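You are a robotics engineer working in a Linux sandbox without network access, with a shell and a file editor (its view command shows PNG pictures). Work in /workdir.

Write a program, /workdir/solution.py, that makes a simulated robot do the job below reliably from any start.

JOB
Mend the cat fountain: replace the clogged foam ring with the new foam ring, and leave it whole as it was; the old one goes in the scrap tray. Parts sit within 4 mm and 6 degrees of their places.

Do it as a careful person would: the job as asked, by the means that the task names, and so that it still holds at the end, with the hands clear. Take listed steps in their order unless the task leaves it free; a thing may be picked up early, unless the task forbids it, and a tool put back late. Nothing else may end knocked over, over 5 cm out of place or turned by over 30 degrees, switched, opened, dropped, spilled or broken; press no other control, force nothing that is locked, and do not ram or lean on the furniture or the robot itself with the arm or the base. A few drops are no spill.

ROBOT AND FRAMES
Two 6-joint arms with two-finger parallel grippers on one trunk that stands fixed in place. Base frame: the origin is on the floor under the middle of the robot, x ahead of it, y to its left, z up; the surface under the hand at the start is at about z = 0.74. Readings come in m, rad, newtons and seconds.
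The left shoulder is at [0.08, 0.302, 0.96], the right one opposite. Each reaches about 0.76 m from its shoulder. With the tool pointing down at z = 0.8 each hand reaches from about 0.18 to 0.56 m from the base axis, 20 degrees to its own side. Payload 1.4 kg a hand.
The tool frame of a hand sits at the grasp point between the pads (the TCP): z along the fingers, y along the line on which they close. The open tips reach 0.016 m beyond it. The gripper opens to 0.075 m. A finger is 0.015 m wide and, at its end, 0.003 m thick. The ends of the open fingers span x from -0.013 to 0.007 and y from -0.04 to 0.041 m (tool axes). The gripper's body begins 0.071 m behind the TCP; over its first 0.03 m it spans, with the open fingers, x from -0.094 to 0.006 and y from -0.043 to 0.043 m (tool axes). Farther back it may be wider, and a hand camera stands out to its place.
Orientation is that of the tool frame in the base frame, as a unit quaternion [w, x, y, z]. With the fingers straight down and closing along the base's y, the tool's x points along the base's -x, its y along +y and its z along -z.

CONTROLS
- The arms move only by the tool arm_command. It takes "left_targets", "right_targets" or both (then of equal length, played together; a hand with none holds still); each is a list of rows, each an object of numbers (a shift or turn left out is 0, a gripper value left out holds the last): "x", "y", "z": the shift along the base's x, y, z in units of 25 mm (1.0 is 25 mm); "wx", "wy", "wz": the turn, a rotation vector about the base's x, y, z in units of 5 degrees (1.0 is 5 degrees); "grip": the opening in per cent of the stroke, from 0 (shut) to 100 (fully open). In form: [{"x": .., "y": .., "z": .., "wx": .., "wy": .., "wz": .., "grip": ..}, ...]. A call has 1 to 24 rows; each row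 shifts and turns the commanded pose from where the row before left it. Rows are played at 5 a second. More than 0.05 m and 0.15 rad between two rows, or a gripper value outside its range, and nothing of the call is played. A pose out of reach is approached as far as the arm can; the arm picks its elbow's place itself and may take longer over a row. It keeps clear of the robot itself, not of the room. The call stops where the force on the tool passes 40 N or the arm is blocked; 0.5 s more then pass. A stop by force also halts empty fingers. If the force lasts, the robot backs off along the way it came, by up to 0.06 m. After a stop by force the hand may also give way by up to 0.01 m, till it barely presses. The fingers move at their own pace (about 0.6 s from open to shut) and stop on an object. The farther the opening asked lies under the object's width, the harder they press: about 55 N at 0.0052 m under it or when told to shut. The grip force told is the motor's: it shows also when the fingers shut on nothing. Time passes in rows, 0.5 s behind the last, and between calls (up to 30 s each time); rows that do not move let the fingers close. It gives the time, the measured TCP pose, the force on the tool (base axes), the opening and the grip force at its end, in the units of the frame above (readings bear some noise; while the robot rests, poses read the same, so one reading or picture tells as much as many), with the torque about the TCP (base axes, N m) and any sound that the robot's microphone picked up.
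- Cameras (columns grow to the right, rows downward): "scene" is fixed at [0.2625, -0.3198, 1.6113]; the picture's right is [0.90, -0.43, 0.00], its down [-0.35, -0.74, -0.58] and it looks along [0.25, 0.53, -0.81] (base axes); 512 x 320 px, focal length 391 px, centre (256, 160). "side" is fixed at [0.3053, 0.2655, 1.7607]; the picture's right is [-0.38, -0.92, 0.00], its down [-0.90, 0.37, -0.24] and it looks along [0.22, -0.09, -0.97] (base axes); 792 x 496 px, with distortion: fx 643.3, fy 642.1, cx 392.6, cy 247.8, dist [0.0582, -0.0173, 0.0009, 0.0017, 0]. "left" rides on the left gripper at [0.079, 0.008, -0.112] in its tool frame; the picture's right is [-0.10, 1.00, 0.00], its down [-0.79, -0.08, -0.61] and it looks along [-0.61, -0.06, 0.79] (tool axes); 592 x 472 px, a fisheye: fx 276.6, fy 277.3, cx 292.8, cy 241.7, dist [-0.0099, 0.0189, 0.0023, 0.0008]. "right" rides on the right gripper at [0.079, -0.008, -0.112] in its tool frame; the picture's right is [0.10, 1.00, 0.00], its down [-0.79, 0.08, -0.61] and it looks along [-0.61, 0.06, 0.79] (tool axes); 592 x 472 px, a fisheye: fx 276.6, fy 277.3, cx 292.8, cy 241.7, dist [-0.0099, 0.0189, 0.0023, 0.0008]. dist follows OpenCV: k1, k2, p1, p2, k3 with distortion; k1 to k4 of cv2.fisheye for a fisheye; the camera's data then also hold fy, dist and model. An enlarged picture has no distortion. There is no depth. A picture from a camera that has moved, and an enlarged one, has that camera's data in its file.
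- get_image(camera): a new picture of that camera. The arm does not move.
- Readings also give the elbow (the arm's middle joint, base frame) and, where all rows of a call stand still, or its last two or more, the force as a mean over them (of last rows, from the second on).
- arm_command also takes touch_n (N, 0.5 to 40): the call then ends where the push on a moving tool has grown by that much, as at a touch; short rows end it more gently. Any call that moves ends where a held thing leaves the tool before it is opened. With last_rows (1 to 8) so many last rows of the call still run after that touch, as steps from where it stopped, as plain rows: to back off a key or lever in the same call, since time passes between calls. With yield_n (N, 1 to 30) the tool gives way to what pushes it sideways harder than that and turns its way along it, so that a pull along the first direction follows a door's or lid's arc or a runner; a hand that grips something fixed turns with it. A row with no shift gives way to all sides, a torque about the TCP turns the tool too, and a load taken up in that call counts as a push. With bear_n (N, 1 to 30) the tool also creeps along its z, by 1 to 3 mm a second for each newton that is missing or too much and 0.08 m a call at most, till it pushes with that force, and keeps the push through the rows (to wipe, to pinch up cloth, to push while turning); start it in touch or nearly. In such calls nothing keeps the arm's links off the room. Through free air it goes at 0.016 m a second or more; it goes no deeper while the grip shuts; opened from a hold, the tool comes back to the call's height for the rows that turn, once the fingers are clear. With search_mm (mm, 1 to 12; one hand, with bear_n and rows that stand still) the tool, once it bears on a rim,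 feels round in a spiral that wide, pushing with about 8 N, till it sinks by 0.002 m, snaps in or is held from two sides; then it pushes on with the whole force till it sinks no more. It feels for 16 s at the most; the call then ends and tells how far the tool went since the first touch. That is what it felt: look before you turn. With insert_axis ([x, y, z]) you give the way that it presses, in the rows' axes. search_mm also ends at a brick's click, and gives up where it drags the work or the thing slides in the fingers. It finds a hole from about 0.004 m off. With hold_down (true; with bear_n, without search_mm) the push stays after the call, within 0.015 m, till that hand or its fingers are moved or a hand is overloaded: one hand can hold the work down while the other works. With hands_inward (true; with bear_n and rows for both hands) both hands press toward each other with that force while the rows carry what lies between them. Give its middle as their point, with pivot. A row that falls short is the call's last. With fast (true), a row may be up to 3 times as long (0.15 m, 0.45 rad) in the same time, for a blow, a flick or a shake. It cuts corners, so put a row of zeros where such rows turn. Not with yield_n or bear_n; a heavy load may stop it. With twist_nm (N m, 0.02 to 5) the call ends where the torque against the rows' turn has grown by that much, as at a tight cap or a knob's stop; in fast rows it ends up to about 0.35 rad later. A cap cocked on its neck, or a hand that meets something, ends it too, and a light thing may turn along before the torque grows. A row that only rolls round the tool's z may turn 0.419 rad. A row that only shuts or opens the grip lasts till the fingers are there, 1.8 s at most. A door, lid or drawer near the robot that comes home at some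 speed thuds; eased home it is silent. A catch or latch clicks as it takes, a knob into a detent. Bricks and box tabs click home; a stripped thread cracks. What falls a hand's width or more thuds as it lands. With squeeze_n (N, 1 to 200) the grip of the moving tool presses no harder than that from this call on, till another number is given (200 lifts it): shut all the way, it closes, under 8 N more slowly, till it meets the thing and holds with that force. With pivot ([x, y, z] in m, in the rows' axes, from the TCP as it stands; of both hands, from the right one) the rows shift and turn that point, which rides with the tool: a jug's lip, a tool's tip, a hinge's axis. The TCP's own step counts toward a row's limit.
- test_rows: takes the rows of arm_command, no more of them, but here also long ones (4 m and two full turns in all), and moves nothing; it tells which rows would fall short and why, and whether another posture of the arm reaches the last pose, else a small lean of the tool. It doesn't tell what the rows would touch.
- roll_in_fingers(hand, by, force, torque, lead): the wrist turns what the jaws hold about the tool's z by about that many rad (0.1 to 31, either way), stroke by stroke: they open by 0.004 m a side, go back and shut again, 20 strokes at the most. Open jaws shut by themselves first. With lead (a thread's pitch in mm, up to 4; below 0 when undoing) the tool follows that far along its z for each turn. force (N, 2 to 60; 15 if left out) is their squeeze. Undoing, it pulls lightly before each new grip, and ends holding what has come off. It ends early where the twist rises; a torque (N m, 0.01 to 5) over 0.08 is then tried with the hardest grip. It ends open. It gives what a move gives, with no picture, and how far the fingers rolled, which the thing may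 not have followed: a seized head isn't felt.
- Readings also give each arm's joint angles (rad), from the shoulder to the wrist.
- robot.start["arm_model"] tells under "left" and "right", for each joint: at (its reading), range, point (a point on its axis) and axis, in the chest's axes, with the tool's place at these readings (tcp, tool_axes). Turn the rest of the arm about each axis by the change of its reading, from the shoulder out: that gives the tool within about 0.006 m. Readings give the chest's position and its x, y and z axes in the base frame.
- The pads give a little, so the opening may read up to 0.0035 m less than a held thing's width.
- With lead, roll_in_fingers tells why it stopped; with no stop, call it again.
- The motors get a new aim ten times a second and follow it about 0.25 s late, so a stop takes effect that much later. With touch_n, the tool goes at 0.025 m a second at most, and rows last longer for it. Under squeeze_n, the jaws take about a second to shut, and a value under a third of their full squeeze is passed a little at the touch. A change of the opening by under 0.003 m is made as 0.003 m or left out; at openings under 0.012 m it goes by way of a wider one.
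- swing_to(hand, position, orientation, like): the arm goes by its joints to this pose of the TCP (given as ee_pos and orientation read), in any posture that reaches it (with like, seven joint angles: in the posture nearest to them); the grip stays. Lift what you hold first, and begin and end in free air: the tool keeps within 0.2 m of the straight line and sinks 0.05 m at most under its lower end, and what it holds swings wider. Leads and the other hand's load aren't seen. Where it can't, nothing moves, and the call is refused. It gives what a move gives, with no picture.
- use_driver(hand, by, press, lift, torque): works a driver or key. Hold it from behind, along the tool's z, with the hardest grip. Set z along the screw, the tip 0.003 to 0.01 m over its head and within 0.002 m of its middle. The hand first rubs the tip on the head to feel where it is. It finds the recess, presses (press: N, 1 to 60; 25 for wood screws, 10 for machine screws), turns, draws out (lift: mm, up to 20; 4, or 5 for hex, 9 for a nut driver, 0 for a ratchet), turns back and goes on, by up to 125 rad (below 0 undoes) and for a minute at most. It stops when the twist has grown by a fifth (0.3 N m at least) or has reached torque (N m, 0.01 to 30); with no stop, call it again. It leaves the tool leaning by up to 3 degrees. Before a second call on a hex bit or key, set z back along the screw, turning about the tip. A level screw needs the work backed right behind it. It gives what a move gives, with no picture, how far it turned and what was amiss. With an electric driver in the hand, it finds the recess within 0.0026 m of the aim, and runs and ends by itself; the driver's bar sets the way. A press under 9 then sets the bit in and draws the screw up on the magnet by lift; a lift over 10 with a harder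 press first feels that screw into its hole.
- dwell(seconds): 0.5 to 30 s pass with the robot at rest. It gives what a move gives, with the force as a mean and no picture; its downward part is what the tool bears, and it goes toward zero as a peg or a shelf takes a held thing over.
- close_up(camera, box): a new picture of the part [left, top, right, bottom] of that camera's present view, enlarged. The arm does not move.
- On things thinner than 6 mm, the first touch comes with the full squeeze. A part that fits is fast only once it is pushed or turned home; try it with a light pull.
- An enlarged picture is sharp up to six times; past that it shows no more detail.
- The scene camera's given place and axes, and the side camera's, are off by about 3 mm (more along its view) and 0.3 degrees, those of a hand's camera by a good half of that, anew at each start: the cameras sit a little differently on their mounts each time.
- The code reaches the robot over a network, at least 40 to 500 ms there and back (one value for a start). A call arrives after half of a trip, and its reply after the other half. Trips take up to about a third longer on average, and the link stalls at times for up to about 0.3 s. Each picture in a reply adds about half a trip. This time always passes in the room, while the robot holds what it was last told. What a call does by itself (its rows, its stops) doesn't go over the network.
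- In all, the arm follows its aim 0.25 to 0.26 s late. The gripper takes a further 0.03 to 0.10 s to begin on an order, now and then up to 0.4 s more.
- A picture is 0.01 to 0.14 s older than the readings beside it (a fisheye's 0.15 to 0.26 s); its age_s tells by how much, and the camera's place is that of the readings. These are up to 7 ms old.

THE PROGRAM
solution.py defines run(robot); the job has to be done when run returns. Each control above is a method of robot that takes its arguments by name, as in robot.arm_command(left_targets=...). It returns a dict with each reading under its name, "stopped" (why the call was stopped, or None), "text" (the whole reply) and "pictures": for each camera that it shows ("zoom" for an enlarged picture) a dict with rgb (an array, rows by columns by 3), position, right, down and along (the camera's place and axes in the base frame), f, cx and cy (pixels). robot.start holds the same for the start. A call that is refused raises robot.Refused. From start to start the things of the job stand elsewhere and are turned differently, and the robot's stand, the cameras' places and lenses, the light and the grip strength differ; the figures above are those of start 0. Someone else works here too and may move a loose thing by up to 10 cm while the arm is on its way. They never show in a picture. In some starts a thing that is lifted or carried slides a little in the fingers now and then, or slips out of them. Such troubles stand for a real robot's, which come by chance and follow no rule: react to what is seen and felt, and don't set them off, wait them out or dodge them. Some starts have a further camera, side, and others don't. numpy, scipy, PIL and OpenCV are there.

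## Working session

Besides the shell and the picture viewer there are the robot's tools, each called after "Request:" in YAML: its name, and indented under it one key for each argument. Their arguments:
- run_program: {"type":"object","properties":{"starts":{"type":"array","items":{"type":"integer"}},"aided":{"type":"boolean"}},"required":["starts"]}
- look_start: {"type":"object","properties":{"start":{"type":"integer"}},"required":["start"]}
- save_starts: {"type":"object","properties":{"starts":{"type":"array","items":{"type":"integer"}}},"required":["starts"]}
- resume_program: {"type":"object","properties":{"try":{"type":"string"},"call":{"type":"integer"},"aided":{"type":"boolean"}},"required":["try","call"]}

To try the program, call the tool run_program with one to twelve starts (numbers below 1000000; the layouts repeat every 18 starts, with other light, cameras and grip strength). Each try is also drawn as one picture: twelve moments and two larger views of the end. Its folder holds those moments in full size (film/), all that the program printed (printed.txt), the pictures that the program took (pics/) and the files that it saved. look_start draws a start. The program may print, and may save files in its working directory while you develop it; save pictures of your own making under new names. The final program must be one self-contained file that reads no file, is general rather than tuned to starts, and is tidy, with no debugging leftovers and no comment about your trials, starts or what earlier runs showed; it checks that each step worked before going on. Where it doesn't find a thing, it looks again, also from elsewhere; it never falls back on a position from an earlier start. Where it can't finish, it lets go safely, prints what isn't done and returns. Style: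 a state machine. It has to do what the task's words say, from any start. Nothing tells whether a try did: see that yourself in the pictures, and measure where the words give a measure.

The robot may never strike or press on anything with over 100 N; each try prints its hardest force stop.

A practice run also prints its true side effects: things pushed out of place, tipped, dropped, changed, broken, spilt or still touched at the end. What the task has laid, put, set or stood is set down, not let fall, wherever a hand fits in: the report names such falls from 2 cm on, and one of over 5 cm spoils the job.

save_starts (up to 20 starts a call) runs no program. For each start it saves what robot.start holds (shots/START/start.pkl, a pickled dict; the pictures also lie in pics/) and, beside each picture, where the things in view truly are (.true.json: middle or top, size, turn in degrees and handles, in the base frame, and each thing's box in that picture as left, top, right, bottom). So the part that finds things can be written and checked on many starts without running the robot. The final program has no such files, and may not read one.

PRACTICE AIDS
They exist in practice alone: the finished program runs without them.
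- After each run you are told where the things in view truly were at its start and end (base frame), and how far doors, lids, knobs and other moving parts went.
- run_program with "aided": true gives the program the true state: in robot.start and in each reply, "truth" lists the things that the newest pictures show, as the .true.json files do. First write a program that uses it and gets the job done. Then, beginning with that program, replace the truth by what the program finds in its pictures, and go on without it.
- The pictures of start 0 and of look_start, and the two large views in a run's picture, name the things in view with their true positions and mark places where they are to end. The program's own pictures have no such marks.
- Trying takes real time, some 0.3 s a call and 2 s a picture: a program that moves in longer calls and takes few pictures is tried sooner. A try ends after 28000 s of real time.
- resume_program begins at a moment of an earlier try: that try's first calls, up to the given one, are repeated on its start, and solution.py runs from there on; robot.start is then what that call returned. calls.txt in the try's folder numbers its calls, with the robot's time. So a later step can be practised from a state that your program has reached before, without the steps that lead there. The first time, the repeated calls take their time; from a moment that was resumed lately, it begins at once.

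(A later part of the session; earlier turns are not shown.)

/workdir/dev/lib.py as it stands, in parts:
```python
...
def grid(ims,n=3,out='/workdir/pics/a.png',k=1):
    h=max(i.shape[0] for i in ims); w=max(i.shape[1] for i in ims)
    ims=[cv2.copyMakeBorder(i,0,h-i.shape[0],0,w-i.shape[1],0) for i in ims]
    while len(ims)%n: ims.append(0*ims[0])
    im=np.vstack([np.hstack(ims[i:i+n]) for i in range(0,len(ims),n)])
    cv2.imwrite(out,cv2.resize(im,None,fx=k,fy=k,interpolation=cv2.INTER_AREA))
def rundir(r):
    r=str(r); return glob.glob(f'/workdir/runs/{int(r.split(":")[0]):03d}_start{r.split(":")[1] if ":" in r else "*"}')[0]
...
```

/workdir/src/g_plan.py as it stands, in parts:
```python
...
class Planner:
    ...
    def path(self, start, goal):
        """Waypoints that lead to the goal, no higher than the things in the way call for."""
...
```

Request:
run_program:
  starts: [200,201,202,203,204,205]

```text
start 200: the program ran to its end; ended at 491 s after 464 calls; force stops 0; side effects: none; picture: runs/048_start200/film.png
truly, at the start (base frame, m): cat fountain bowl middle [0.39, 0.286, 0.789], turned -46.0 degrees; new foam ring middle [0.588, 0.2, 0.754], turned -70.0 degrees; fountain top middle [0.39, 0.286, 0.812], turned -46.0 degrees; daisy spout middle [0.39, 0.286, 0.839], turned -46.0 degrees; scrap top [0.525, -0.01, 0.744], turned -90.0 degrees; label middle [0.479, -0.2, 0.815], turned -90.0 degrees; mailer left inner wall middle [0.44, -0.346, 0.741], turned to 0.0 degrees (shut 90.0, open 0.0); mailer left wall top middle [0.44, -0.385, 0.741], turned to -0.0 degrees (shut 90.0, open 0.0); label feeder middle [0.516, -0.2, 0.777], turned -90.0 degrees; mailer left outer wall middle [0.44, -0.425, 0.741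], turned to 0.0 degrees (shut 90.0, open 0.0); mailer left front ear middle [0.343, -0.437, 0.741], turned to -0.0 degrees (shut 90.0, open 0.0); mailer left back ear middle [0.537, -0.437, 0.741], turned to 0.0 degrees (shut 90.0, open 0.0); mailer middle [0.44, -0.56, 0.741], turned -90.0 degrees; mailer front wall middle [0.342, -0.56, 0.741], turned to 0.0 degrees (shut 90.0, open 0.0); mailer left lid wing middle [0.635, -0.446, 0.741], turned to 0.0 degrees (shut 90.0, open 0.0); mailer back wall middle [0.538, -0.56, 0.741], turned to -0.0 degrees (shut 90.0, open 0.0)
truly, at the end (base frame, m): cat fountain bowl middle [0.39, 0.286, 0.789], turned -46.0 degrees; new foam ring middle [0.389, 0.287, 0.76], turned -61.0 degrees; fountain top middle [0.389, 0.286, 0.812], turned -46.0 degrees; daisy spout middle [0.39, 0.286, 0.839], turned -47.0 degrees; clogged foam ring middle [0.531, -0.016, 0.758], turned -78.0 degrees; scrap top [0.526, -0.011, 0.744], turned -90.0 degrees; mailer left front ear middle [0.343, -0.437, 0.741], turned to -0.0 degrees (shut 90.0, open 0.0); mailer left inner wall middle [0.44, -0.346, 0.741], turned to 0.0 degrees (shut 90.0, open 0.0); mailer left wall top middle [0.44, -0.385, 0.741], turned to -0.0 degrees (shut 90.0, open 0.0); mailer left outer wall middle [0.44, -0.425, 0.741], turned to 0.0 degrees (shut 90.0, open 0.0); mailer front wall middle [0.342, -0.56, 0.741], turned to 0.0 degrees (shut 90.0, open 0.0); label middle [0.479, -0.2, 0.815], turned -90.0 degrees; mailer middle [0.44, -0.56, 0.741], turned -90.0 degrees; label feeder middle [0.516, -0.2, 0.777], turned -90.0 degrees; mailer left back ear middle [0.537, -0.437, 0.741], turned to 0.0 degrees (shut 90.0, open 0.0); mailer right front ear middle [0.343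, -0.683, 0.741], turned to -0.0 degrees (shut 90.0, open 0.0)
truly, parts that move: mailer left inner wall turns from 90 (shut) to 0 (open) degrees: 0 at the start, 0 to 0 on the way, 0 at the end; mailer left wall top turns from 90 (shut) to 0 (open) degrees: -0 at the start, -0 to -0 on the way, -0 at the end; mailer left outer wall turns from 90 (shut) to 0 (open) degrees: 0 at the start, 0 to 0 on the way, 0 at the end; mailer left front ear turns from 90 (shut) to 0 (open) degrees: -0 at the start, -0 to -0 on the way, -0 at the end; mailer left back ear turns from 90 (shut) to 0 (open) degrees: 0 at the start, 0 to 0 on the way, 0 at the end; mailer front wall turns from 90 (shut) to 0 (open) degrees: 0 at the start, 0 to 0 on the way, 0 at the end; mailer left lid wing turns from 90 (shut) to 0 (open) degrees: 0 at the start, 0 to 0 on the way, 0 at the end; mailer back wall turns from 90 (shut) to 0 (open) degrees: -0 at the start, -0 to -0 on the way, -0 at the end
The fountain is mended and the clogged ring is in the scrap tray.

start 201: the program ran to its end; ended at 494 s after 475 calls; force stops 0; side effects: none; picture: runs/048_start201/film.png
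truly, at the start (base frame, m): cat fountain bowl middle [0.432, 0.141, 0.789], turned -41.0 degrees; new foam ring middle [0.553, -0.089, 0.754], turned -134.0 degrees; fountain top middle [0.432, 0.141, 0.812], turned -41.0 degrees; daisy spout middle [0.432, 0.141, 0.839], turned -41.0 degrees; scrap top [0.696, -0.025, 0.744], turned -45.0 degrees
truly, at the end (base frame, m): cat fountain bowl middle [0.432, 0.141, 0.789], turned -41.0 degrees; new foam ring middle [0.433, 0.14, 0.76], turned -124.0 degrees; fountain top middle [0.433, 0.14, 0.812], turned -40.0 degrees; daisy spout middle [0.432, 0.141, 0.839], turned -42.0 degrees; clogged foam ring middle [0.664, -0.035, 0.758], turned -82.0 degrees; scrap top [0.696, -0.025, 0.744], turned -45.0 degrees; rain roof middle [0.074, 0.513, 0.758], turned 45.0 degrees; seed tube middle [0.127, 0.643, 0.79], turned 45.0 degrees
truly, parts that move: mailer left inner wall turns from 90 (shut) to 0 (open) degrees: 0 at the start, 0 to 0 on the way, 0 at the end; mailer left wall top turns from 90 (shut) to 0 (open) degrees: -0 at the start, -0 to -0 on the way, -0 at the end; mailer left outer wall turns from 90 (shut) to 0 (open) degrees: 0 at the start, 0 to 0 on the way, 0 at the end; mailer left back ear turns from 90 (shut) to 0 (open) degrees: 0 at the start, 0 to 0 on the way, 0 at the end
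The fountain is mended and the clogged ring is in the scrap tray.

start 202: the program ran to its end; ended at 543 s after 552 calls; force stops 0; side effects: none; picture: runs/048_start202/film.png
truly, at the start (base frame, m): cat fountain bowl middle [0.544, 0.243, 0.789], turned -103.0 degrees; new foam ring middle [0.44, -0.009, 0.754], turned 20.0 degrees; fountain top middle [0.544, 0.243, 0.812], turned -103.0 degrees; daisy spout middle [0.544, 0.243, 0.839], turned -103.0 degrees; scrap top [0.625, 0.033, 0.744], turned 92.0 degrees; scrap tray middle [0.625, 0.033, 0.752], turned 92.0 degrees; label middle [0.579, -0.3, 0.815], turned -90.0 degrees
truly, at the end (base frame, m): cat fountain bowl middle [0.544, 0.243, 0.789], turned -103.0 degrees; carbon filter middle [0.543, 0.242, 0.787], turned -101.0 degrees; fountain top middle [0.544, 0.242, 0.812], turned -102.0 degrees; daisy spout middle [0.544, 0.243, 0.839], turned -103.0 degrees; clogged foam ring middle [0.628, 0.029, 0.758], turned -122.0 degrees; scrap top [0.626, 0.033, 0.744], turned 92.0 degrees; mailer left front ear middle [0.443, -0.537, 0.741], turned to -0.0 degrees (shut 90.0, open 0.0); label middle [0.579, -0.3, 0.815], turned -90.0 degrees; mailer left inner wall middle [0.54, -0.446, 0.741], turned to 0.0 degrees (shut 90.0, open 0.0); mailer left wall top middle [0.54, -0.485, 0.741], turned to -0.0 degrees (shut 90.0, open 0.0); mailer left outer wall middle [0.54, -0.525, 0.741], turned to 0.0 degrees (shut 90.0, open 0.0); label feeder middle [0.616, -0.3, 0.777], turned -90.0 degrees; mailer front wall middle [0.442, -0.66, 0.741], turned to 0.0 degrees (shut 90.0, open 0.0)
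truly, parts that move: mailer left front ear turns from 90 (shut) to 0 (open) degrees: -0 at the start, -0 to -0 on the way, -0 at the end; mailer left inner wall turns from 90 (shut) to 0 (open) degrees: 0 at the start, 0 to 0 on the way, 0 at the end; mailer left wall top turns from 90 (shut) to 0 (open) degrees: -0 at the start, -0 to -0 on the way, -0 at the end; mailer left outer wall turns from 90 (shut) to 0 (open) degrees: 0 at the start, 0 to 0 on the way, 0 at the end; mailer front wall turns from 90 (shut) to 0 (open) degrees: 0 at the start, 0 to 0 on the way, 0 at the end; mailer right front ear turns from 90 (shut) to 0 (open) degrees: -0 at the start, -0 to -0 on the way, -0 at the end; mailer left back ear turns from 90 (shut) to 0 (open) degrees: 0 at the start, 0 to 0 on the way, 0 at the end
The fountain is mended and the clogged ring is in the scrap tray.

start 203: the program ran to its end; ended at 561 s after 552 calls; force stops 0; side effects: none; picture: runs/048_start203/film.png
truly, at the start (base frame, m): cat fountain bowl middle [0.447, 0.286, 0.789], turned -108.0 degrees; new foam ring middle [0.338, -0.045, 0.754], turned 28.0 degrees; fountain top middle [0.447, 0.286, 0.812], turned -108.0 degrees; daisy spout middle [0.447, 0.286, 0.839], turned -108.0 degrees; scrap top [0.463, -0.03, 0.744], turned 88.0 degrees; scrap tray middle [0.463, -0.03, 0.752], turned 88.0 degrees; label middle [0.479, -0.3, 0.815], turned -90.0 degrees; rain roof middle [0.465, 0.71, 0.758], turned 0.0 degrees; label feeder middle [0.516, -0.3, 0.777], turned -90.0 degrees
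truly, at the end (base frame, m): cat fountain bowl middle [0.447, 0.286, 0.789], turned -108.0 degrees; new foam ring middle [0.447, 0.287, 0.76], turned 74.0 degrees; carbon filter middle [0.447, 0.287, 0.787], turned -108.0 degrees; fountain top middle [0.448, 0.286, 0.812], turned -54.0 degrees; daisy spout middle [0.447, 0.286, 0.839], turned -108.0 degrees; clogged foam ring middle [0.468, -0.035, 0.758], turned -146.0 degrees; scrap top [0.463, -0.03, 0.744], turned 88.0 degrees; label middle [0.479, -0.3, 0.815], turned -90.0 degrees; mailer left front ear middle [0.343, -0.537, 0.741], turned to -0.0 degrees (shut 90.0, open 0.0); mailer left inner wall middle [0.44, -0.446, 0.741], turned to 0.0 degrees (shut 90.0, open 0.0); mailer left wall top middle [0.44, -0.485, 0.741], turned to -0.0 degrees (shut 90.0, open 0.0); label feeder middle [0.516, -0.3, 0.777], turned -90.0 degrees; mailer left outer wall middle [0.44, -0.525, 0.741], turned to 0.0 degrees (shut 90.0, open 0.0); mailer front wall middle [0.342, -0.66, 0.741], turned to 0.0 degrees (shut 90.0, open 0.0); mailer left back ear middle [0.537, -0.537, 0.741], turned to 0.0 degrees (shut 90.0, open 0.0); mailer middle [0.44, -0.66, 0.741], turned -90.0 degrees
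truly, parts that move: mailer left front ear turns from 90 (shut) to 0 (open) degrees: -0 at the start, -0 to -0 on the way, -0 at the end; mailer left inner wall turns from 90 (shut) to 0 (open) degrees: 0 at the start, 0 to 0 on the way, 0 at the end; mailer left wall top turns from 90 (shut) to 0 (open) degrees: -0 at the start, -0 to -0 on the way, -0 at the end; mailer left outer wall turns from 90 (shut) to 0 (open) degrees: 0 at the start, 0 to 0 on the way, 0 at the end; mailer front wall turns from 90 (shut) to 0 (open) degrees: 0 at the start, 0 to 0 on the way, 0 at the end; mailer left back ear turns from 90 (shut) to 0 (open) degrees: 0 at the start, 0 to 0 on the way, 0 at the end; mailer right front ear turns from 90 (shut) to 0 (open) degrees: -0 at the start, -0 to -0 on the way, -0 at the end; mailer back wall turns from 90 (shut) to 0 (open) degrees: -0 at the start, -0 to -0 on the way, -0 at the end
The fountain is mended and the clogged ring is in the scrap tray.

start 204: the program ran to its end; ended at 483 s after 468 calls; force stops 0; side effects: none; picture: runs/048_start204/film.png
truly, at the start (base frame, m): cat fountain bowl middle [0.48, 0.386, 0.789], turned -94.0 degrees; new foam ring middle [0.39, 0.134, 0.754], turned 37.0 degrees; fountain top middle [0.48, 0.386, 0.812], turned -94.0 degrees; daisy spout middle [0.48, 0.386, 0.839], turned -94.0 degrees; scrap top [0.475, -0.01, 0.744], turned -90.0 degrees; label middle [0.429, -0.2, 0.815], turned -90.0 degrees; mailer left inner wall middle [0.39, -0.346, 0.741], turned to 0.0 degrees (shut 90.0, open 0.0); label feeder middle [0.466, -0.2, 0.777], turned -90.0 degrees; mailer left wall top middle [0.39, -0.385, 0.741], turned to -0.0 degrees (shut 90.0,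 open 0.0); mailer left outer wall middle [0.39, -0.425, 0.741], turned to 0.0 degrees (shut 90.0, open 0.0); mailer left back ear middle [0.487, -0.437, 0.741], turned to 0.0 degrees (shut 90.0, open 0.0); mailer left front ear middle [0.293, -0.437, 0.741], turned to -0.0 degrees (shut 90.0, open 0.0); mailer left lid wing middle [0.585, -0.446, 0.741], turned to 0.0 degrees (shut 90.0, open 0.0); mailer middle [0.39, -0.56, 0.741], turned -90.0 degrees; mailer back wall middle [0.488, -0.56, 0.741], turned to -0.0 degrees (shut 90.0, open 0.0); mailer front wall middle [0.292, -0.56, 0.741], turned to 0.0 degrees (shut 90.0, open 0.0)
truly, at the end (base frame, m): cat fountain bowl middle [0.48, 0.387, 0.789], turned -94.0 degrees; new foam ring middle [0.48, 0.387, 0.76], turned 79.0 degrees; fountain top middle [0.479, 0.387, 0.812], turned -93.0 degrees; daisy spout middle [0.48, 0.387, 0.839], turned -95.0 degrees; clogged foam ring middle [0.479, -0.016, 0.758], turned -144.0 degrees; scrap top [0.475, -0.011, 0.744], turned -90.0 degrees; mailer left front ear middle [0.293, -0.437, 0.741], turned to -0.0 degrees (shut 90.0, open 0.0); mailer left inner wall middle [0.39, -0.346, 0.741], turned to 0.0 degrees (shut 90.0, open 0.0); mailer left wall top middle [0.39, -0.385, 0.741], turned to -0.0 degrees (shut 90.0, open 0.0); mailer left outer wall middle [0.39, -0.425, 0.741], turned to 0.0 degrees (shut 90.0, open 0.0); label middle [0.429, -0.2, 0.815], turned -90.0 degrees; mailer front wall middle [0.292, -0.56, 0.741], turned to 0.0 degrees (shut 90.0, open 0.0); label feeder middle [0.466, -0.2, 0.777], turned -90.0 degrees; mailer middle [0.39, -0.56, 0.741], turned -90.0 degrees; mailer left back ear middle [0.487, -0.437, 0.741], turned to 0.0 degrees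 (shut 90.0, open 0.0); mailer back wall middle [0.488, -0.56, 0.741], turned to -0.0 degrees (shut 90.0, open 0.0)
truly, parts that move: mailer left inner wall turns from 90 (shut) to 0 (open) degrees: 0 at the start, 0 to 0 on the way, 0 at the end; mailer left wall top turns from 90 (shut) to 0 (open) degrees: -0 at the start, -0 to -0 on the way, -0 at the end; mailer left outer wall turns from 90 (shut) to 0 (open) degrees: 0 at the start, 0 to 0 on the way, 0 at the end; mailer left back ear turns from 90 (shut) to 0 (open) degrees: 0 at the start, 0 to 0 on the way, 0 at the end; mailer left front ear turns from 90 (shut) to 0 (open) degrees: -0 at the start, -0 to -0 on the way, -0 at the end; mailer left lid wing turns from 90 (shut) to 0 (open) degrees: 0 at the start, 0 to 0 on the way, 0 at the end; mailer back wall turns from 90 (shut) to 0 (open) degrees: -0 at the start, -0 to -0 on the way, -0 at the end; mailer front wall turns from 90 (shut) to 0 (open) degrees: 0 at the start, 0 to 0 on the way, 0 at the end
The fountain is mended and the clogged ring is in the scrap tray.

start 205: the program ran to its end; ended at 500 s after 506 calls; force stops 1, the hardest at 40 N; side effects: none; picture: runs/048_start205/film.png
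truly, at the start (base frame, m): cat fountain bowl middle [0.562, 0.282, 0.789], turned -112.0 degrees; new foam ring middle [0.444, -0.021, 0.754], turned -119.0 degrees; fountain top middle [0.562, 0.282, 0.812], turned -112.0 degrees; daisy spout middle [0.562, 0.282, 0.839], turned -112.0 degrees; scrap top [0.575, -0.01, 0.744], turned -90.0 degrees; label middle [0.529, -0.2, 0.815], turned -90.0 degrees; scrap tray middle [0.575, -0.01, 0.752], turned -90.0 degrees; label feeder middle [0.566, -0.2, 0.777], turned -90.0 degrees
truly, at the end (base frame, m): cat fountain bowl middle [0.561, 0.283, 0.789], turned -112.0 degrees; new foam ring middle [0.562, 0.283, 0.76], turned -79.0 degrees; fountain top middle [0.56, 0.282, 0.812], turned -110.0 degrees; daisy spout middle [0.561, 0.283, 0.839], turned -111.0 degrees; clogged foam ring middle [0.577, -0.012, 0.758], turned -141.0 degrees; scrap top [0.575, -0.01, 0.744], turned -90.0 degrees; mailer left front ear middle [0.393, -0.437, 0.741], turned to -0.0 degrees (shut 90.0, open 0.0); mailer left inner wall middle [0.49, -0.346, 0.741], turned to 0.0 degrees (shut 90.0, open 0.0); mailer left wall top middle [0.49, -0.385, 0.741], turned to -0.0 degrees (shut 90.0, open 0.0); mailer front wall middle [0.392, -0.56, 0.741], turned to 0.0 degrees (shut 90.0, open 0.0); mailer left outer wall middle [0.49, -0.425, 0.741], turned to 0.0 degrees (shut 90.0, open 0.0); label middle [0.529, -0.2, 0.815], turned -90.0 degrees; mailer middle [0.49, -0.56, 0.741], turned -90.0 degrees; label feeder middle [0.566, -0.2, 0.777], turned -90.0 degrees; mailer left back ear middle [0.587, -0.437, 0.741], turned to 0.0 degrees (shut 90.0, open 0.0); mailer right front ear middle [0.393, -0.683, 0.741], turned to -0.0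 degrees (shut 90.0, open 0.0)
truly, parts that move: mailer left front ear turns from 90 (shut) to 0 (open) degrees: -0 at the start, -0 to -0 on the way, -0 at the end; mailer left inner wall turns from 90 (shut) to 0 (open) degrees: 0 at the start, 0 to 0 on the way, 0 at the end; mailer front wall turns from 90 (shut) to 0 (open) degrees: 0 at the start, 0 to 0 on the way, 0 at the end; mailer left wall top turns from 90 (shut) to 0 (open) degrees: -0 at the start, -0 to -0 on the way, -0 at the end; mailer left outer wall turns from 90 (shut) to 0 (open) degrees: 0 at the start, 0 to 0 on the way, 0 at the end; mailer right front ear turns from 90 (shut) to 0 (open) degrees: -0 at the start, -0 to -0 on the way, -0 at the end; mailer left back ear turns from 90 (shut) to 0 (open) degrees: 0 at the start, 0 to 0 on the way, 0 at the end; mailer right outer wall turns from 90 (shut) to 0 (open) degrees: 0 at the start, 0 to 0 on the way, 0 at the end
The fountain is mended and the clogged ring is in the scrap tray.
```

View /workdir/runs/048_start203/film.png

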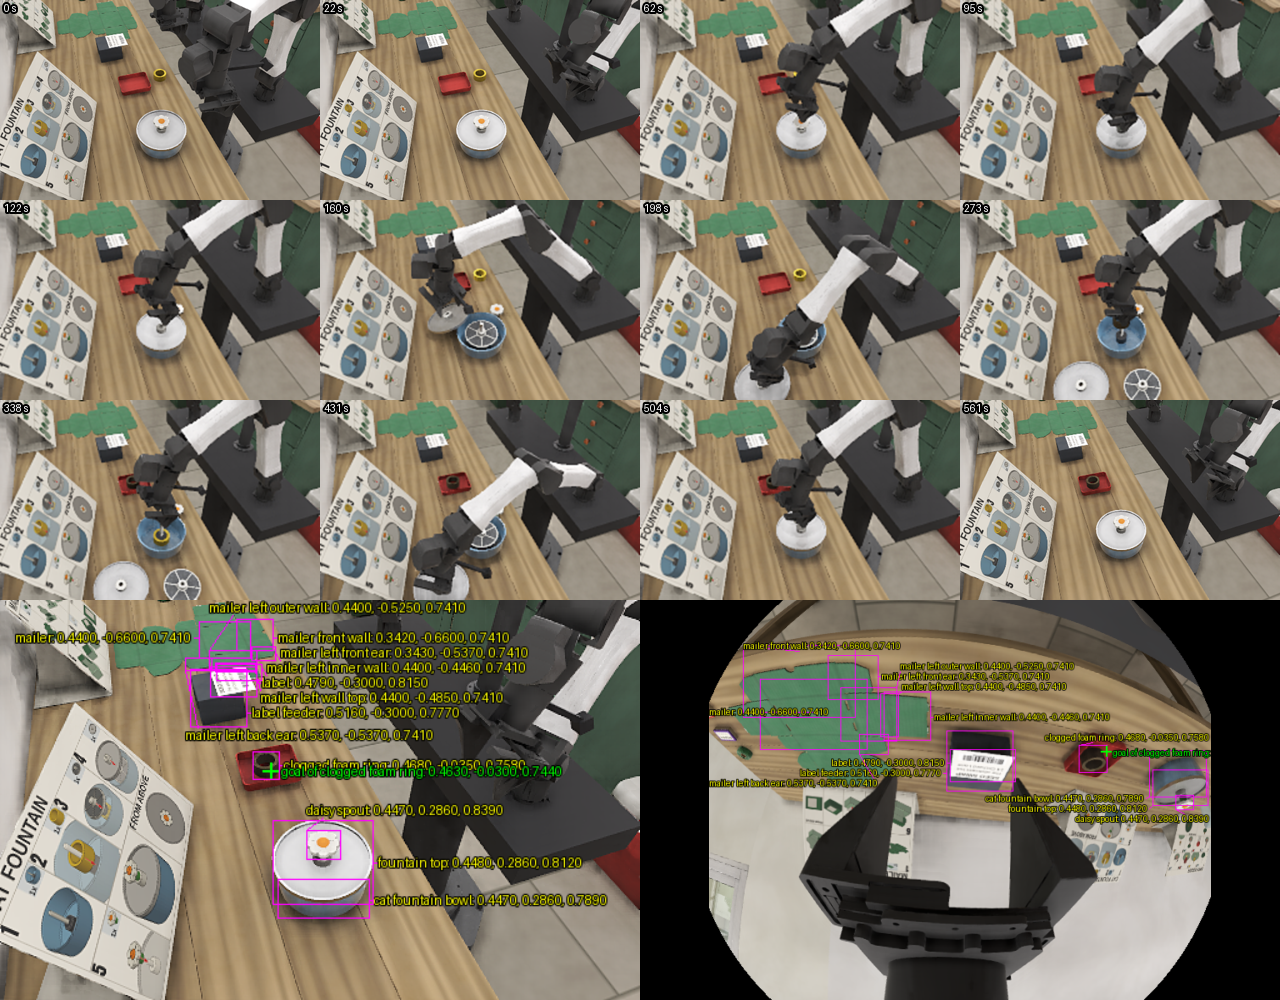

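```bash
cd /workdir; ls runs/048_start203/pics | grep png | tr '\n' ' '; echo; grep -n "dwell" runs/048_start20?/calls.txt | cut -c1-60 | head -20
```

```text
000_left.png 000_right.png 000_scene.png 000_side.png 001_left.png 002_right.png 006_left.png 007_scene.png 008_side.png 010_left.png 013_left.png 015_left.png 016_scene.png 017_side.png 021_right.png 022_scene.png 023_side.png 025_right.png 028_right.png 030_right.png 031_scene.png 032_side.png 036_zoom.png 038_zoom.png 039_zoom.png 045_zoom.png 060_zoom.png 061_zoom.png 063_zoom.png 078_zoom.png 079_zoom.png 082_zoom.png 102_zoom.png 106_zoom.png 108_zoom.png 127_zoom.png 132_left.png 133_right.png 135_left.png 136_scene.png 137_side.png 139_left.png 140_scene.png 141_side.png 143_zoom.png 146_zoom.png 149_zoom.png 153_zoom.png 177_zoom.png 178_zoom.png 180_zoom.png 201_zoom.png 204_zoom.png 207_zoom.png 227_zoom.png 229_zoom.png 247_zoom.png 250_zoom.png 252_zoom.png 274_zoom.png 276_zoom.png 277_zoom.png 298_zoom.png 301_zoom.png 305_zoom.png 318_zoom.png 320_zoom.png 321_zoom.png 323_zoom.png 324_zoom.png 344_zoom.png 348_zoom.png 350_zoom.png 363_zoom.png 368_left.png 369_right.png 371_left.png 372_scene.png 373_side.png 375_left.png 376_scene.png 377_side.png 379_zoom.png 381_zoom.png 384_zoom.png 386_zoom.png 399_zoom.png 401_zoom.png 402_zoom.png 408_zoom.png 409_zoom.png 413_zoom.png 414_zoom.png 441_zoom.png 444_zoom.png 447_zoom.png 461_zoom.png 463_zoom.png 464_zoom.png 470_zoom.png 471_zoom.png 477_zoom.png 478_zoom.png 481_zoom.png 482_zoom.png 508_zoom.png 511_zoom.png 513_zoom.png 525_zoom.png 527_zoom.png 528_zoom.png 535_zoom.png 536_zoom.png 542_zoom.png 543_zoom.png 563_zoom.png 567_zoom.png 569_zoom.png 591_zoom.png 592_zoom.png 593_zoom.png 
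runs/048_start202/calls.txt:293:293 303.3 s dwell
runs/048_start202/calls.txt:388:388 391.9 s dwell
runs/048_start203/calls.txt:111:111 143.1 s dwell
runs/048_start203/calls.txt:331:331 358.8 s dwell
runs/048_start205/calls.txt:108:108 134.1 s dwell
```

```bash
cd /workdir; python3 -c "
exec(open('dev/lib.py').read())
d='runs/048_start203/pics/'
ims=[cv2.imread(d+n+'.png') for n in ('106_zoom','127_zoom','143_zoom','177_zoom','441_zoom','508_zoom','363_zoom','379_zoom')]
grid(ims,4,k=.6)"
```

```text
(no output)
```

View /workdir/pics/a.png

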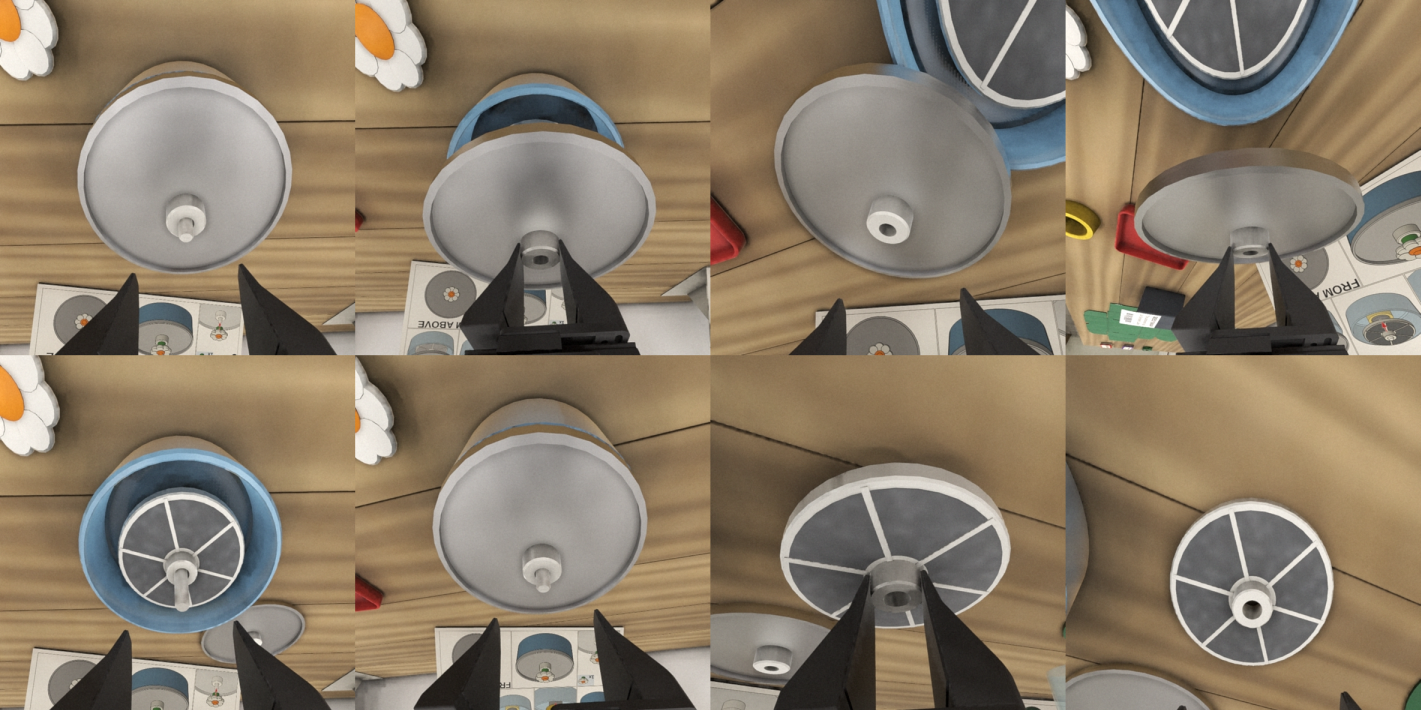

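Request:
run_program:
  starts: [206,207,208,209,210,211]

```text
start 206: the program ran to its end; ended at 522 s after 553 calls; force stops 0; side effects: none; picture: runs/049_start206/film.png
truly, at the start (base frame, m): cat fountain bowl middle [0.489, 0.157, 0.789], turned -108.0 degrees; new foam ring middle [0.504, -0.068, 0.754], turned 58.0 degrees; fountain top middle [0.489, 0.157, 0.812], turned -108.0 degrees; daisy spout middle [0.489, 0.157, 0.839], turned -108.0 degrees; scrap top [0.696, -0.025, 0.744], turned -45.0 degrees; leaflet middle [0.679, 0.348, 0.873], turned -53.0 degrees; rain roof middle [0.074, 0.513, 0.758], turned 45.0 degrees
truly, at the end (base frame, m): cat fountain bowl middle [0.489, 0.157, 0.789], turned -108.0 degrees; new foam ring middle [0.49, 0.156, 0.76], turned 79.0 degrees; fountain top middle [0.488, 0.156, 0.812], turned -108.0 degrees; daisy spout middle [0.489, 0.157, 0.839], turned -108.0 degrees; clogged foam ring middle [0.672, -0.036, 0.758], turned -146.0 degrees; scrap top [0.697, -0.025, 0.744], turned -45.0 degrees; rain roof middle [0.074, 0.513, 0.758], turned 45.0 degrees; seed tube middle [0.127, 0.643, 0.79], turned 45.0 degrees; eye nut middle [-0.06, 0.492, 0.761], turned 45.0 degrees
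truly, parts that move: mailer left inner wall turns from 90 (shut) to 0 (open) degrees: 0 at the start, 0 to 0 on the way, 0 at the end; mailer left wall top turns from 90 (shut) to 0 (open) degrees: -0 at the start, -0 to -0 on the way, -0 at the end; mailer left outer wall turns from 90 (shut) to 0 (open) degrees: 0 at the start, 0 to 0 on the way, 0 at the end
The fountain is mended and the clogged ring is in the scrap tray.

start 207: the program ran to its end; ended at 618 s after 605 calls; force stops 0; side effects: none; picture: runs/049_start207/film.png
truly, at the start (base frame, m): cat fountain bowl middle [0.553, 0.237, 0.789], turned -32.0 degrees; new foam ring middle [0.388, -0.01, 0.754], turned -23.0 degrees; fountain top middle [0.553, 0.237, 0.812], turned -32.0 degrees; daisy spout middle [0.553, 0.237, 0.839], turned -32.0 degrees; scrap top [0.525, -0.01, 0.744], turned -90.0 degrees; label middle [0.479, -0.2, 0.815], turned -90.0 degrees; scrap tray middle [0.525, -0.01, 0.752], turned -90.0 degrees; label feeder middle [0.516, -0.2, 0.777], turned -90.0 degrees; mailer left inner wall middle [0.44, -0.346, 0.741], turned to 0.0 degrees (shut 90.0, open 0.0)
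truly, at the end (base frame, m): cat fountain bowl middle [0.552, 0.237, 0.789], turned -32.0 degrees; fountain top middle [0.552, 0.236, 0.812], turned -32.0 degrees; daisy spout middle [0.552, 0.237, 0.839], turned -33.0 degrees; clogged foam ring middle [0.531, -0.016, 0.758], turned -59.0 degrees; scrap top [0.526, -0.011, 0.744], turned -90.0 degrees; mailer left front ear middle [0.343, -0.437, 0.741], turned to -0.0 degrees (shut 90.0, open 0.0); mailer left inner wall middle [0.44, -0.346, 0.741], turned to 0.0 degrees (shut 90.0, open 0.0); mailer left wall top middle [0.44, -0.385, 0.741], turned to -0.0 degrees (shut 90.0, open 0.0); mailer left outer wall middle [0.44, -0.425, 0.741], turned to 0.0 degrees (shut 90.0, open 0.0); label middle [0.479, -0.2, 0.815], turned -90.0 degrees; mailer front wall middle [0.342, -0.56, 0.741], turned to 0.0 degrees (shut 90.0, open 0.0); mailer middle [0.44, -0.56, 0.741], turned -90.0 degrees; label feeder middle [0.516, -0.2, 0.777], turned -90.0 degrees; mailer left back ear middle [0.537, -0.437, 0.741], turned to 0.0 degrees (shut 90.0, open 0.0); mailer right front ear middle [0.343, -0.683, 0.741], turned to -0.0 degrees (shut 90.0, open 0.0); mailer back wall middle [0.538, -0.56, 0.741], turned to -0.0 degrees (shut 90.0, open 0.0)
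truly, parts that move: mailer left inner wall turns from 90 (shut) to 0 (open) degrees: 0 at the start, 0 to 0 on the way, 0 at the end; mailer left front ear turns from 90 (shut) to 0 (open) degrees: -0 at the start, -0 to -0 on the way, -0 at the end; mailer left wall top turns from 90 (shut) to 0 (open) degrees: -0 at the start, -0 to -0 on the way, -0 at the end; mailer left outer wall turns from 90 (shut) to 0 (open) degrees: 0 at the start, 0 to 0 on the way, 0 at the end; mailer front wall turns from 90 (shut) to 0 (open) degrees: 0 at the start, 0 to 0 on the way, 0 at the end; mailer left back ear turns from 90 (shut) to 0 (open) degrees: 0 at the start, 0 to 0 on the way, 0 at the end; mailer right front ear turns from 90 (shut) to 0 (open) degrees: -0 at the start, -0 to -0 on the way, -0 at the end; mailer right outer wall turns from 90 (shut) to 0 (open) degrees: 0 at the start, 0 to 0 on the way, 0 at the end
The fountain is mended and the clogged ring is in the scrap tray.

start 208: the program ran to its end; ended at 551 s after 473 calls; force stops 0; side effects: none; picture: runs/049_start208/film.png
truly, at the start (base frame, m): cat fountain bowl middle [0.537, 0.163, 0.789], turned -65.0 degrees; new foam ring middle [0.431, -0.03, 0.754], turned 63.0 degrees; fountain top middle [0.537, 0.163, 0.812], turned -65.0 degrees; daisy spout middle [0.537, 0.163, 0.839], turned -65.0 degrees; scrap top [0.525, -0.16, 0.744], turned -90.0 degrees; scrap tray middle [0.525, -0.16, 0.752], turned -90.0 degrees; label middle [0.479, -0.35, 0.815], turned -90.0 degrees; label feeder middle [0.516, -0.35, 0.777], turned -90.0 degrees
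truly, at the end (base frame, m): cat fountain bowl middle [0.536, 0.163, 0.789], turned -65.0 degrees; new foam ring middle [0.537, 0.163, 0.76], turned 89.0 degrees; fountain top middle [0.537, 0.163, 0.812], turned -66.0 degrees; daisy spout middle [0.536, 0.163, 0.839], turned -65.0 degrees; clogged foam ring middle [0.51, -0.147, 0.758], turned -94.0 degrees; scrap top [0.525, -0.159, 0.744], turned -90.0 degrees; label middle [0.479, -0.35, 0.815], turned -90.0 degrees; mailer left inner wall middle [0.44, -0.496, 0.741], turned to 0.0 degrees (shut 90.0, open 0.0); mailer left front ear middle [0.343, -0.587, 0.741], turned to -0.0 degrees (shut 90.0, open 0.0); label feeder middle [0.516, -0.35, 0.777], turned -90.0 degrees; mailer left wall top middle [0.44, -0.535, 0.741], turned to -0.0 degrees (shut 90.0, open 0.0); mailer left outer wall middle [0.44, -0.575, 0.741], turned to 0.0 degrees (shut 90.0, open 0.0); scrap tray middle [0.525, -0.159, 0.752], turned -90.0 degrees
truly, parts that move: mailer left front ear turns from 90 (shut) to 0 (open) degrees: -0 at the start, -0 to -0 on the way, -0 at the end; mailer left inner wall turns from 90 (shut) to 0 (open) degrees: 0 at the start, 0 to 0 on the way, 0 at the end; mailer left wall top turns from 90 (shut) to 0 (open) degrees: -0 at the start, -0 to -0 on the way, -0 at the end; mailer left outer wall turns from 90 (shut) to 0 (open) degrees: 0 at the start, 0 to 0 on the way, 0 at the end; mailer front wall turns from 90 (shut) to 0 (open) degrees: 0 at the start, 0 to 0 on the way, 0 at the end; mailer left back ear turns from 90 (shut) to 0 (open) degrees: 0 at the start, 0 to 0 on the way, 0 at the end; mailer back wall turns from 90 (shut) to 0 (open) degrees: -0 at the start, -0 to -0 on the way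, -0 at the end; mailer right front ear turns from 90 (shut) to 0 (open) degrees: -0 at the start, -0 to -0 on the way, -0 at the end
The fountain is mended and the clogged ring is in the scrap tray.

start 209: the program ran to its end; ended at 556 s after 503 calls; force stops 0; side effects: none; picture: runs/049_start209/film.png
truly, at the start (base frame, m): cat fountain bowl middle [0.536, 0.091, 0.789], turned -91.0 degrees; new foam ring middle [0.374, -0.009, 0.754], turned -155.0 degrees; fountain top middle [0.536, 0.091, 0.812], turned -91.0 degrees; daisy spout middle [0.536, 0.091, 0.839], turned -91.0 degrees; scrap top [0.575, -0.11, 0.744], turned -90.0 degrees; label middle [0.529, -0.3, 0.815], turned -90.0 degrees; scrap tray middle [0.575, -0.11, 0.752], turned -90.0 degrees; label feeder middle [0.566, -0.3, 0.777], turned -90.0 degrees
truly, at the end (base frame, m): cat fountain bowl middle [0.535, 0.091, 0.789], turned -91.0 degrees; new foam ring middle [0.536, 0.092, 0.76], turned -130.0 degrees; fountain top middle [0.534, 0.091, 0.812], turned -91.0 degrees; daisy spout middle [0.535, 0.091, 0.839], turned -85.0 degrees; clogged foam ring middle [0.557, -0.099, 0.758], turned -120.0 degrees; scrap top [0.575, -0.11, 0.744], turned -90.0 degrees; mailer left front ear middle [0.393, -0.537, 0.741], turned to -0.0 degrees (shut 90.0, open 0.0); label middle [0.529, -0.3, 0.815], turned -90.0 degrees; mailer left inner wall middle [0.49, -0.446, 0.741], turned to 0.0 degrees (shut 90.0, open 0.0); mailer left wall top middle [0.49, -0.485, 0.741], turned to -0.0 degrees (shut 90.0, open 0.0); mailer left outer wall middle [0.49, -0.525, 0.741], turned to 0.0 degrees (shut 90.0, open 0.0); label feeder middle [0.566, -0.3, 0.777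], turned -90.0 degrees; mailer front wall middle [0.392, -0.66, 0.741], turned to 0.0 degrees (shut 90.0, open 0.0)
truly, parts that move: mailer left front ear turns from 90 (shut) to 0 (open) degrees: -0 at the start, -0 to -0 on the way, -0 at the end; mailer left inner wall turns from 90 (shut) to 0 (open) degrees: 0 at the start, 0 to 0 on the way, 0 at the end; mailer left wall top turns from 90 (shut) to 0 (open) degrees: -0 at the start, -0 to -0 on the way, -0 at the end; mailer left outer wall turns from 90 (shut) to 0 (open) degrees: 0 at the start, 0 to 0 on the way, 0 at the end; mailer front wall turns from 90 (shut) to 0 (open) degrees: 0 at the start, 0 to 0 on the way, 0 at the end; mailer right front ear turns from 90 (shut) to 0 (open) degrees: -0 at the start, -0 to -0 on the way, -0 at the end; mailer left back ear turns from 90 (shut) to 0 (open) degrees: 0 at the start, 0 to 0 on the way, 0 at the end
The fountain is mended and the clogged ring is in the scrap tray.

start 210: the program ran to its end; ended at 564 s after 580 calls; force stops 0; side effects: none; picture: runs/049_start210/film.png
truly, at the start (base frame, m): cat fountain bowl middle [0.469, 0.206, 0.789], turned -107.0 degrees; new foam ring middle [0.399, -0.014, 0.754], turned -69.0 degrees; fountain top middle [0.469, 0.206, 0.812], turned -107.0 degrees; daisy spout middle [0.469, 0.206, 0.839], turned -107.0 degrees; scrap top [0.696, -0.025, 0.744], turned -45.0 degrees; rain roof middle [0.074, 0.513, 0.758], turned 45.0 degrees
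truly, at the end (base frame, m): cat fountain bowl middle [0.469, 0.206, 0.789], turned -107.0 degrees; new foam ring middle [0.468, 0.207, 0.76], turned -37.0 degrees; carbon filter middle [0.47, 0.205, 0.787], turned -107.0 degrees; fountain top middle [0.469, 0.207, 0.812], turned -107.0 degrees; daisy spout middle [0.469, 0.206, 0.839], turned -107.0 degrees; clogged foam ring middle [0.669, -0.037, 0.758], turned 164.0 degrees; scrap top [0.696, -0.025, 0.744], turned -45.0 degrees; rain roof middle [0.074, 0.513, 0.758], turned 45.0 degrees; seed tube middle [0.127, 0.643, 0.79], turned 45.0 degrees; eye nut middle [-0.06, 0.492, 0.761], turned 45.0 degrees
truly, parts that move: mailer left inner wall turns from 90 (shut) to 0 (open) degrees: 0 at the start, 0 to 0 on the way, 0 at the end; mailer left wall top turns from 90 (shut) to 0 (open) degrees: -0 at the start, -0 to -0 on the way, -0 at the end
The fountain is mended and the clogged ring is in the scrap tray.

start 211: the program ran to its end; ended at 739 s after 522 calls; force stops 0; side effects: none; picture: runs/049_start211/film.png
truly, at the start (base frame, m): cat fountain bowl middle [0.432, 0.09, 0.789], turned -92.0 degrees; new foam ring middle [0.543, -0.111, 0.754], turned -109.0 degrees; fountain top middle [0.432, 0.09, 0.812], turned -92.0 degrees; daisy spout middle [0.432, 0.09, 0.839], turned -92.0 degrees; scrap top [0.697, -0.025, 0.744], turned -45.0 degrees; leaflet middle [0.621, 0.356, 0.873], turned -59.0 degrees
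truly, at the end (base frame, m): cat fountain bowl middle [0.431, 0.09, 0.789], turned -92.0 degrees; fountain top middle [0.432, 0.089, 0.812], turned -92.0 degrees; daisy spout middle [0.431, 0.09, 0.839], turned -93.0 degrees; clogged foam ring middle [0.672, -0.034, 0.758], turned -42.0 degrees; scrap top [0.696, -0.025, 0.744], turned -45.0 degrees; seed tube middle [0.127, 0.643, 0.79], turned 45.0 degrees; leaflet middle [0.621, 0.356, 0.873], turned -59.0 degrees
truly, parts that move: mailer left inner wall turns from 90 (shut) to 0 (open) degrees: 0 at the start, 0 to 0 on the way, 0 at the end; mailer left wall top turns from 90 (shut) to 0 (open) degrees: -0 at the start, -0 to -0 on the way, -0 at the end; mailer left outer wall turns from 90 (shut) to 0 (open) degrees: 0 at the start, 0 to 0 on the way, 0 at the end; mailer left back ear turns from 90 (shut) to 0 (open) degrees: 0 at the start, 0 to 0 on the way, 0 at the end
The fountain is mended and the clogged ring is in the scrap tray.
```

```bash
cd /workdir; cat > dev/sheet.py <<'P'
exec(open('/workdir/dev/lib.py').read())
import json,os,re
for d in sorted(glob.glob('/workdir/runs/04[89]_*')) if len(sys.argv)<2 else [rundir(r) for r in sys.argv[1:]]:
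    calls=[l.split() for l in open(d+'/calls.txt')]
    P=sorted(glob.glob(d+'/pics/*.png')); wide=[int(os.path.basename(p)[:3]) for p in P if p.endswith('_right.png')]
    print(d[-3:],'dwell',[c[0] for c in calls if c[-1]=='dwell'],'searches',[n for n in wide if n>40])
P
python3 dev/sheet.py; ls runs/049_start209/film; ls runs/049_start209/pics | grep png | tr '\n' ' ' | sed 's/.png//g; s/_zoom/z/g'
```

```text
200 dwell [] searches []
201 dwell [] searches []
202 dwell ['293', '388'] searches [331, 435]
203 dwell ['111', '331'] searches [133, 369]
204 dwell [] searches []
205 dwell ['108'] searches [133]
206 dwell ['107'] searches [132]
207 dwell ['109', '481'] searches [131, 542]
208 dwell ['406'] searches []
209 dwell [] searches []
210 dwell ['150', '236'] searches [181, 272]
211 dwell [] searches [407]
00_0s.png
01_18s.png
02_62s.png
03_83s.png
04_107s.png
05_135s.png
06_187s.png
07_233s.png
08_290s.png
09_359s.png
10_493s.png
11_556s.png
000_left 000_right 000_scene 000_side 001_left 002_right 006_left 007_scene 008_side 010_left 013_left 015_left 016_scene 017_side 021_right 022_scene 023_side 025_right 028_right 030_right 031_scene 032_side 036z 039z 040z 046z 061z 062z 065z 080z 083z 104z 108z 110z 128z 130z 154z 157z 160z 178z 181z 201z 205z 207z 230z 233z 234z 253z 256z 258z 271z 273z 274z 276z 277z 281z 282z 284z 285z 312z 316z 318z 331z 334z 335z 339z 340z 342z 343z 371z 375z 377z 389z 391z 392z 395z 396z 414z 418z 420z 432z 434z 435z 437z 438z 445z 446z 449z 450z 475z 478z 483z 519z 521z 543z 544z 546z 
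```

```bash
cd /workdir; cat > dev/sheet2.py <<'P'
exec(open('/workdir/dev/lib.py').read())
import os,json
def zooms(d): return [(int(os.path.basename(p)[:3]),p) for p in sorted(glob.glob(d+'/pics/*_zoom.png'))]
def lab(p,t,s=236):
    im=cv2.resize(cv2.imread(p),(s,s),interpolation=cv2.INTER_AREA); cv2.putText(im,t,(3,14),0,.5,(0,0,255),1); return im
dirs=[rundir(r) for r in sys.argv[2:]]
ims=[]
for d in dirs:
    Z=zooms(d)
    if sys.argv[1]=='seats':
        S=[]
        for n,p in Z:
            h=cv2.cvtColor(cv2.resize(cv2.imread(p),(100,100)),cv2.COLOR_BGR2HSV).astype(int)
            blue=((h[...,0]>90)&(h[...,0]<115)&(h[...,1]>50)); c=h[30:75,25:75]
            S.append((blue.mean(),((c[...,0]>17)&(c[...,0]<35)&(c[...,1]>150)).mean()))
        # seated looks come alone, after a long run of moves, and before the hand leaves for the next part
        ring=[i for i,(b,y) in enumerate(S) if b>.09 and y>.02 and Z[i][0]-Z[i-1][0]>15][-1]
        filt=[i for i,(b,y) in enumerate(S) if i>ring and b>.06 and Z[i][0]-Z[i-1][0]>15 and Z[i+1][0]-Z[i][0]>2][0]
        ims+=[lab(Z[i][1],'%s #%d'%(d[-3:],Z[i][0])) for i in (ring,filt,len(Z)-1)]
    else:
        P=sorted(glob.glob(d+'/pics/*_right.png'))
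        for n in [int(os.path.basename(p)[:3]) for p in P if int(os.path.basename(p)[:3])>40]:
            i=[k for k,(m,_) in enumerate(Z) if m>n][0]
            ims+=[lab(Z[k][1],'%s #%d'%(d[-3:],Z[k][0])) for k in (i-1,i)]
grid(ims,6)
P
python3 dev/sheet2.py seats 48:200 48:201 48:202 48:203 48:204 48:205 49:206 49:207 49:208 49:209 49:210 49:211; cp pics/a.png pics/seats.png; python3 dev/sheet2.py slips 48:202 48:203 48:205 49:206 49:207 49:210 49:211; cp pics/a.png pics/slips.png
```

```text
(no output)
```

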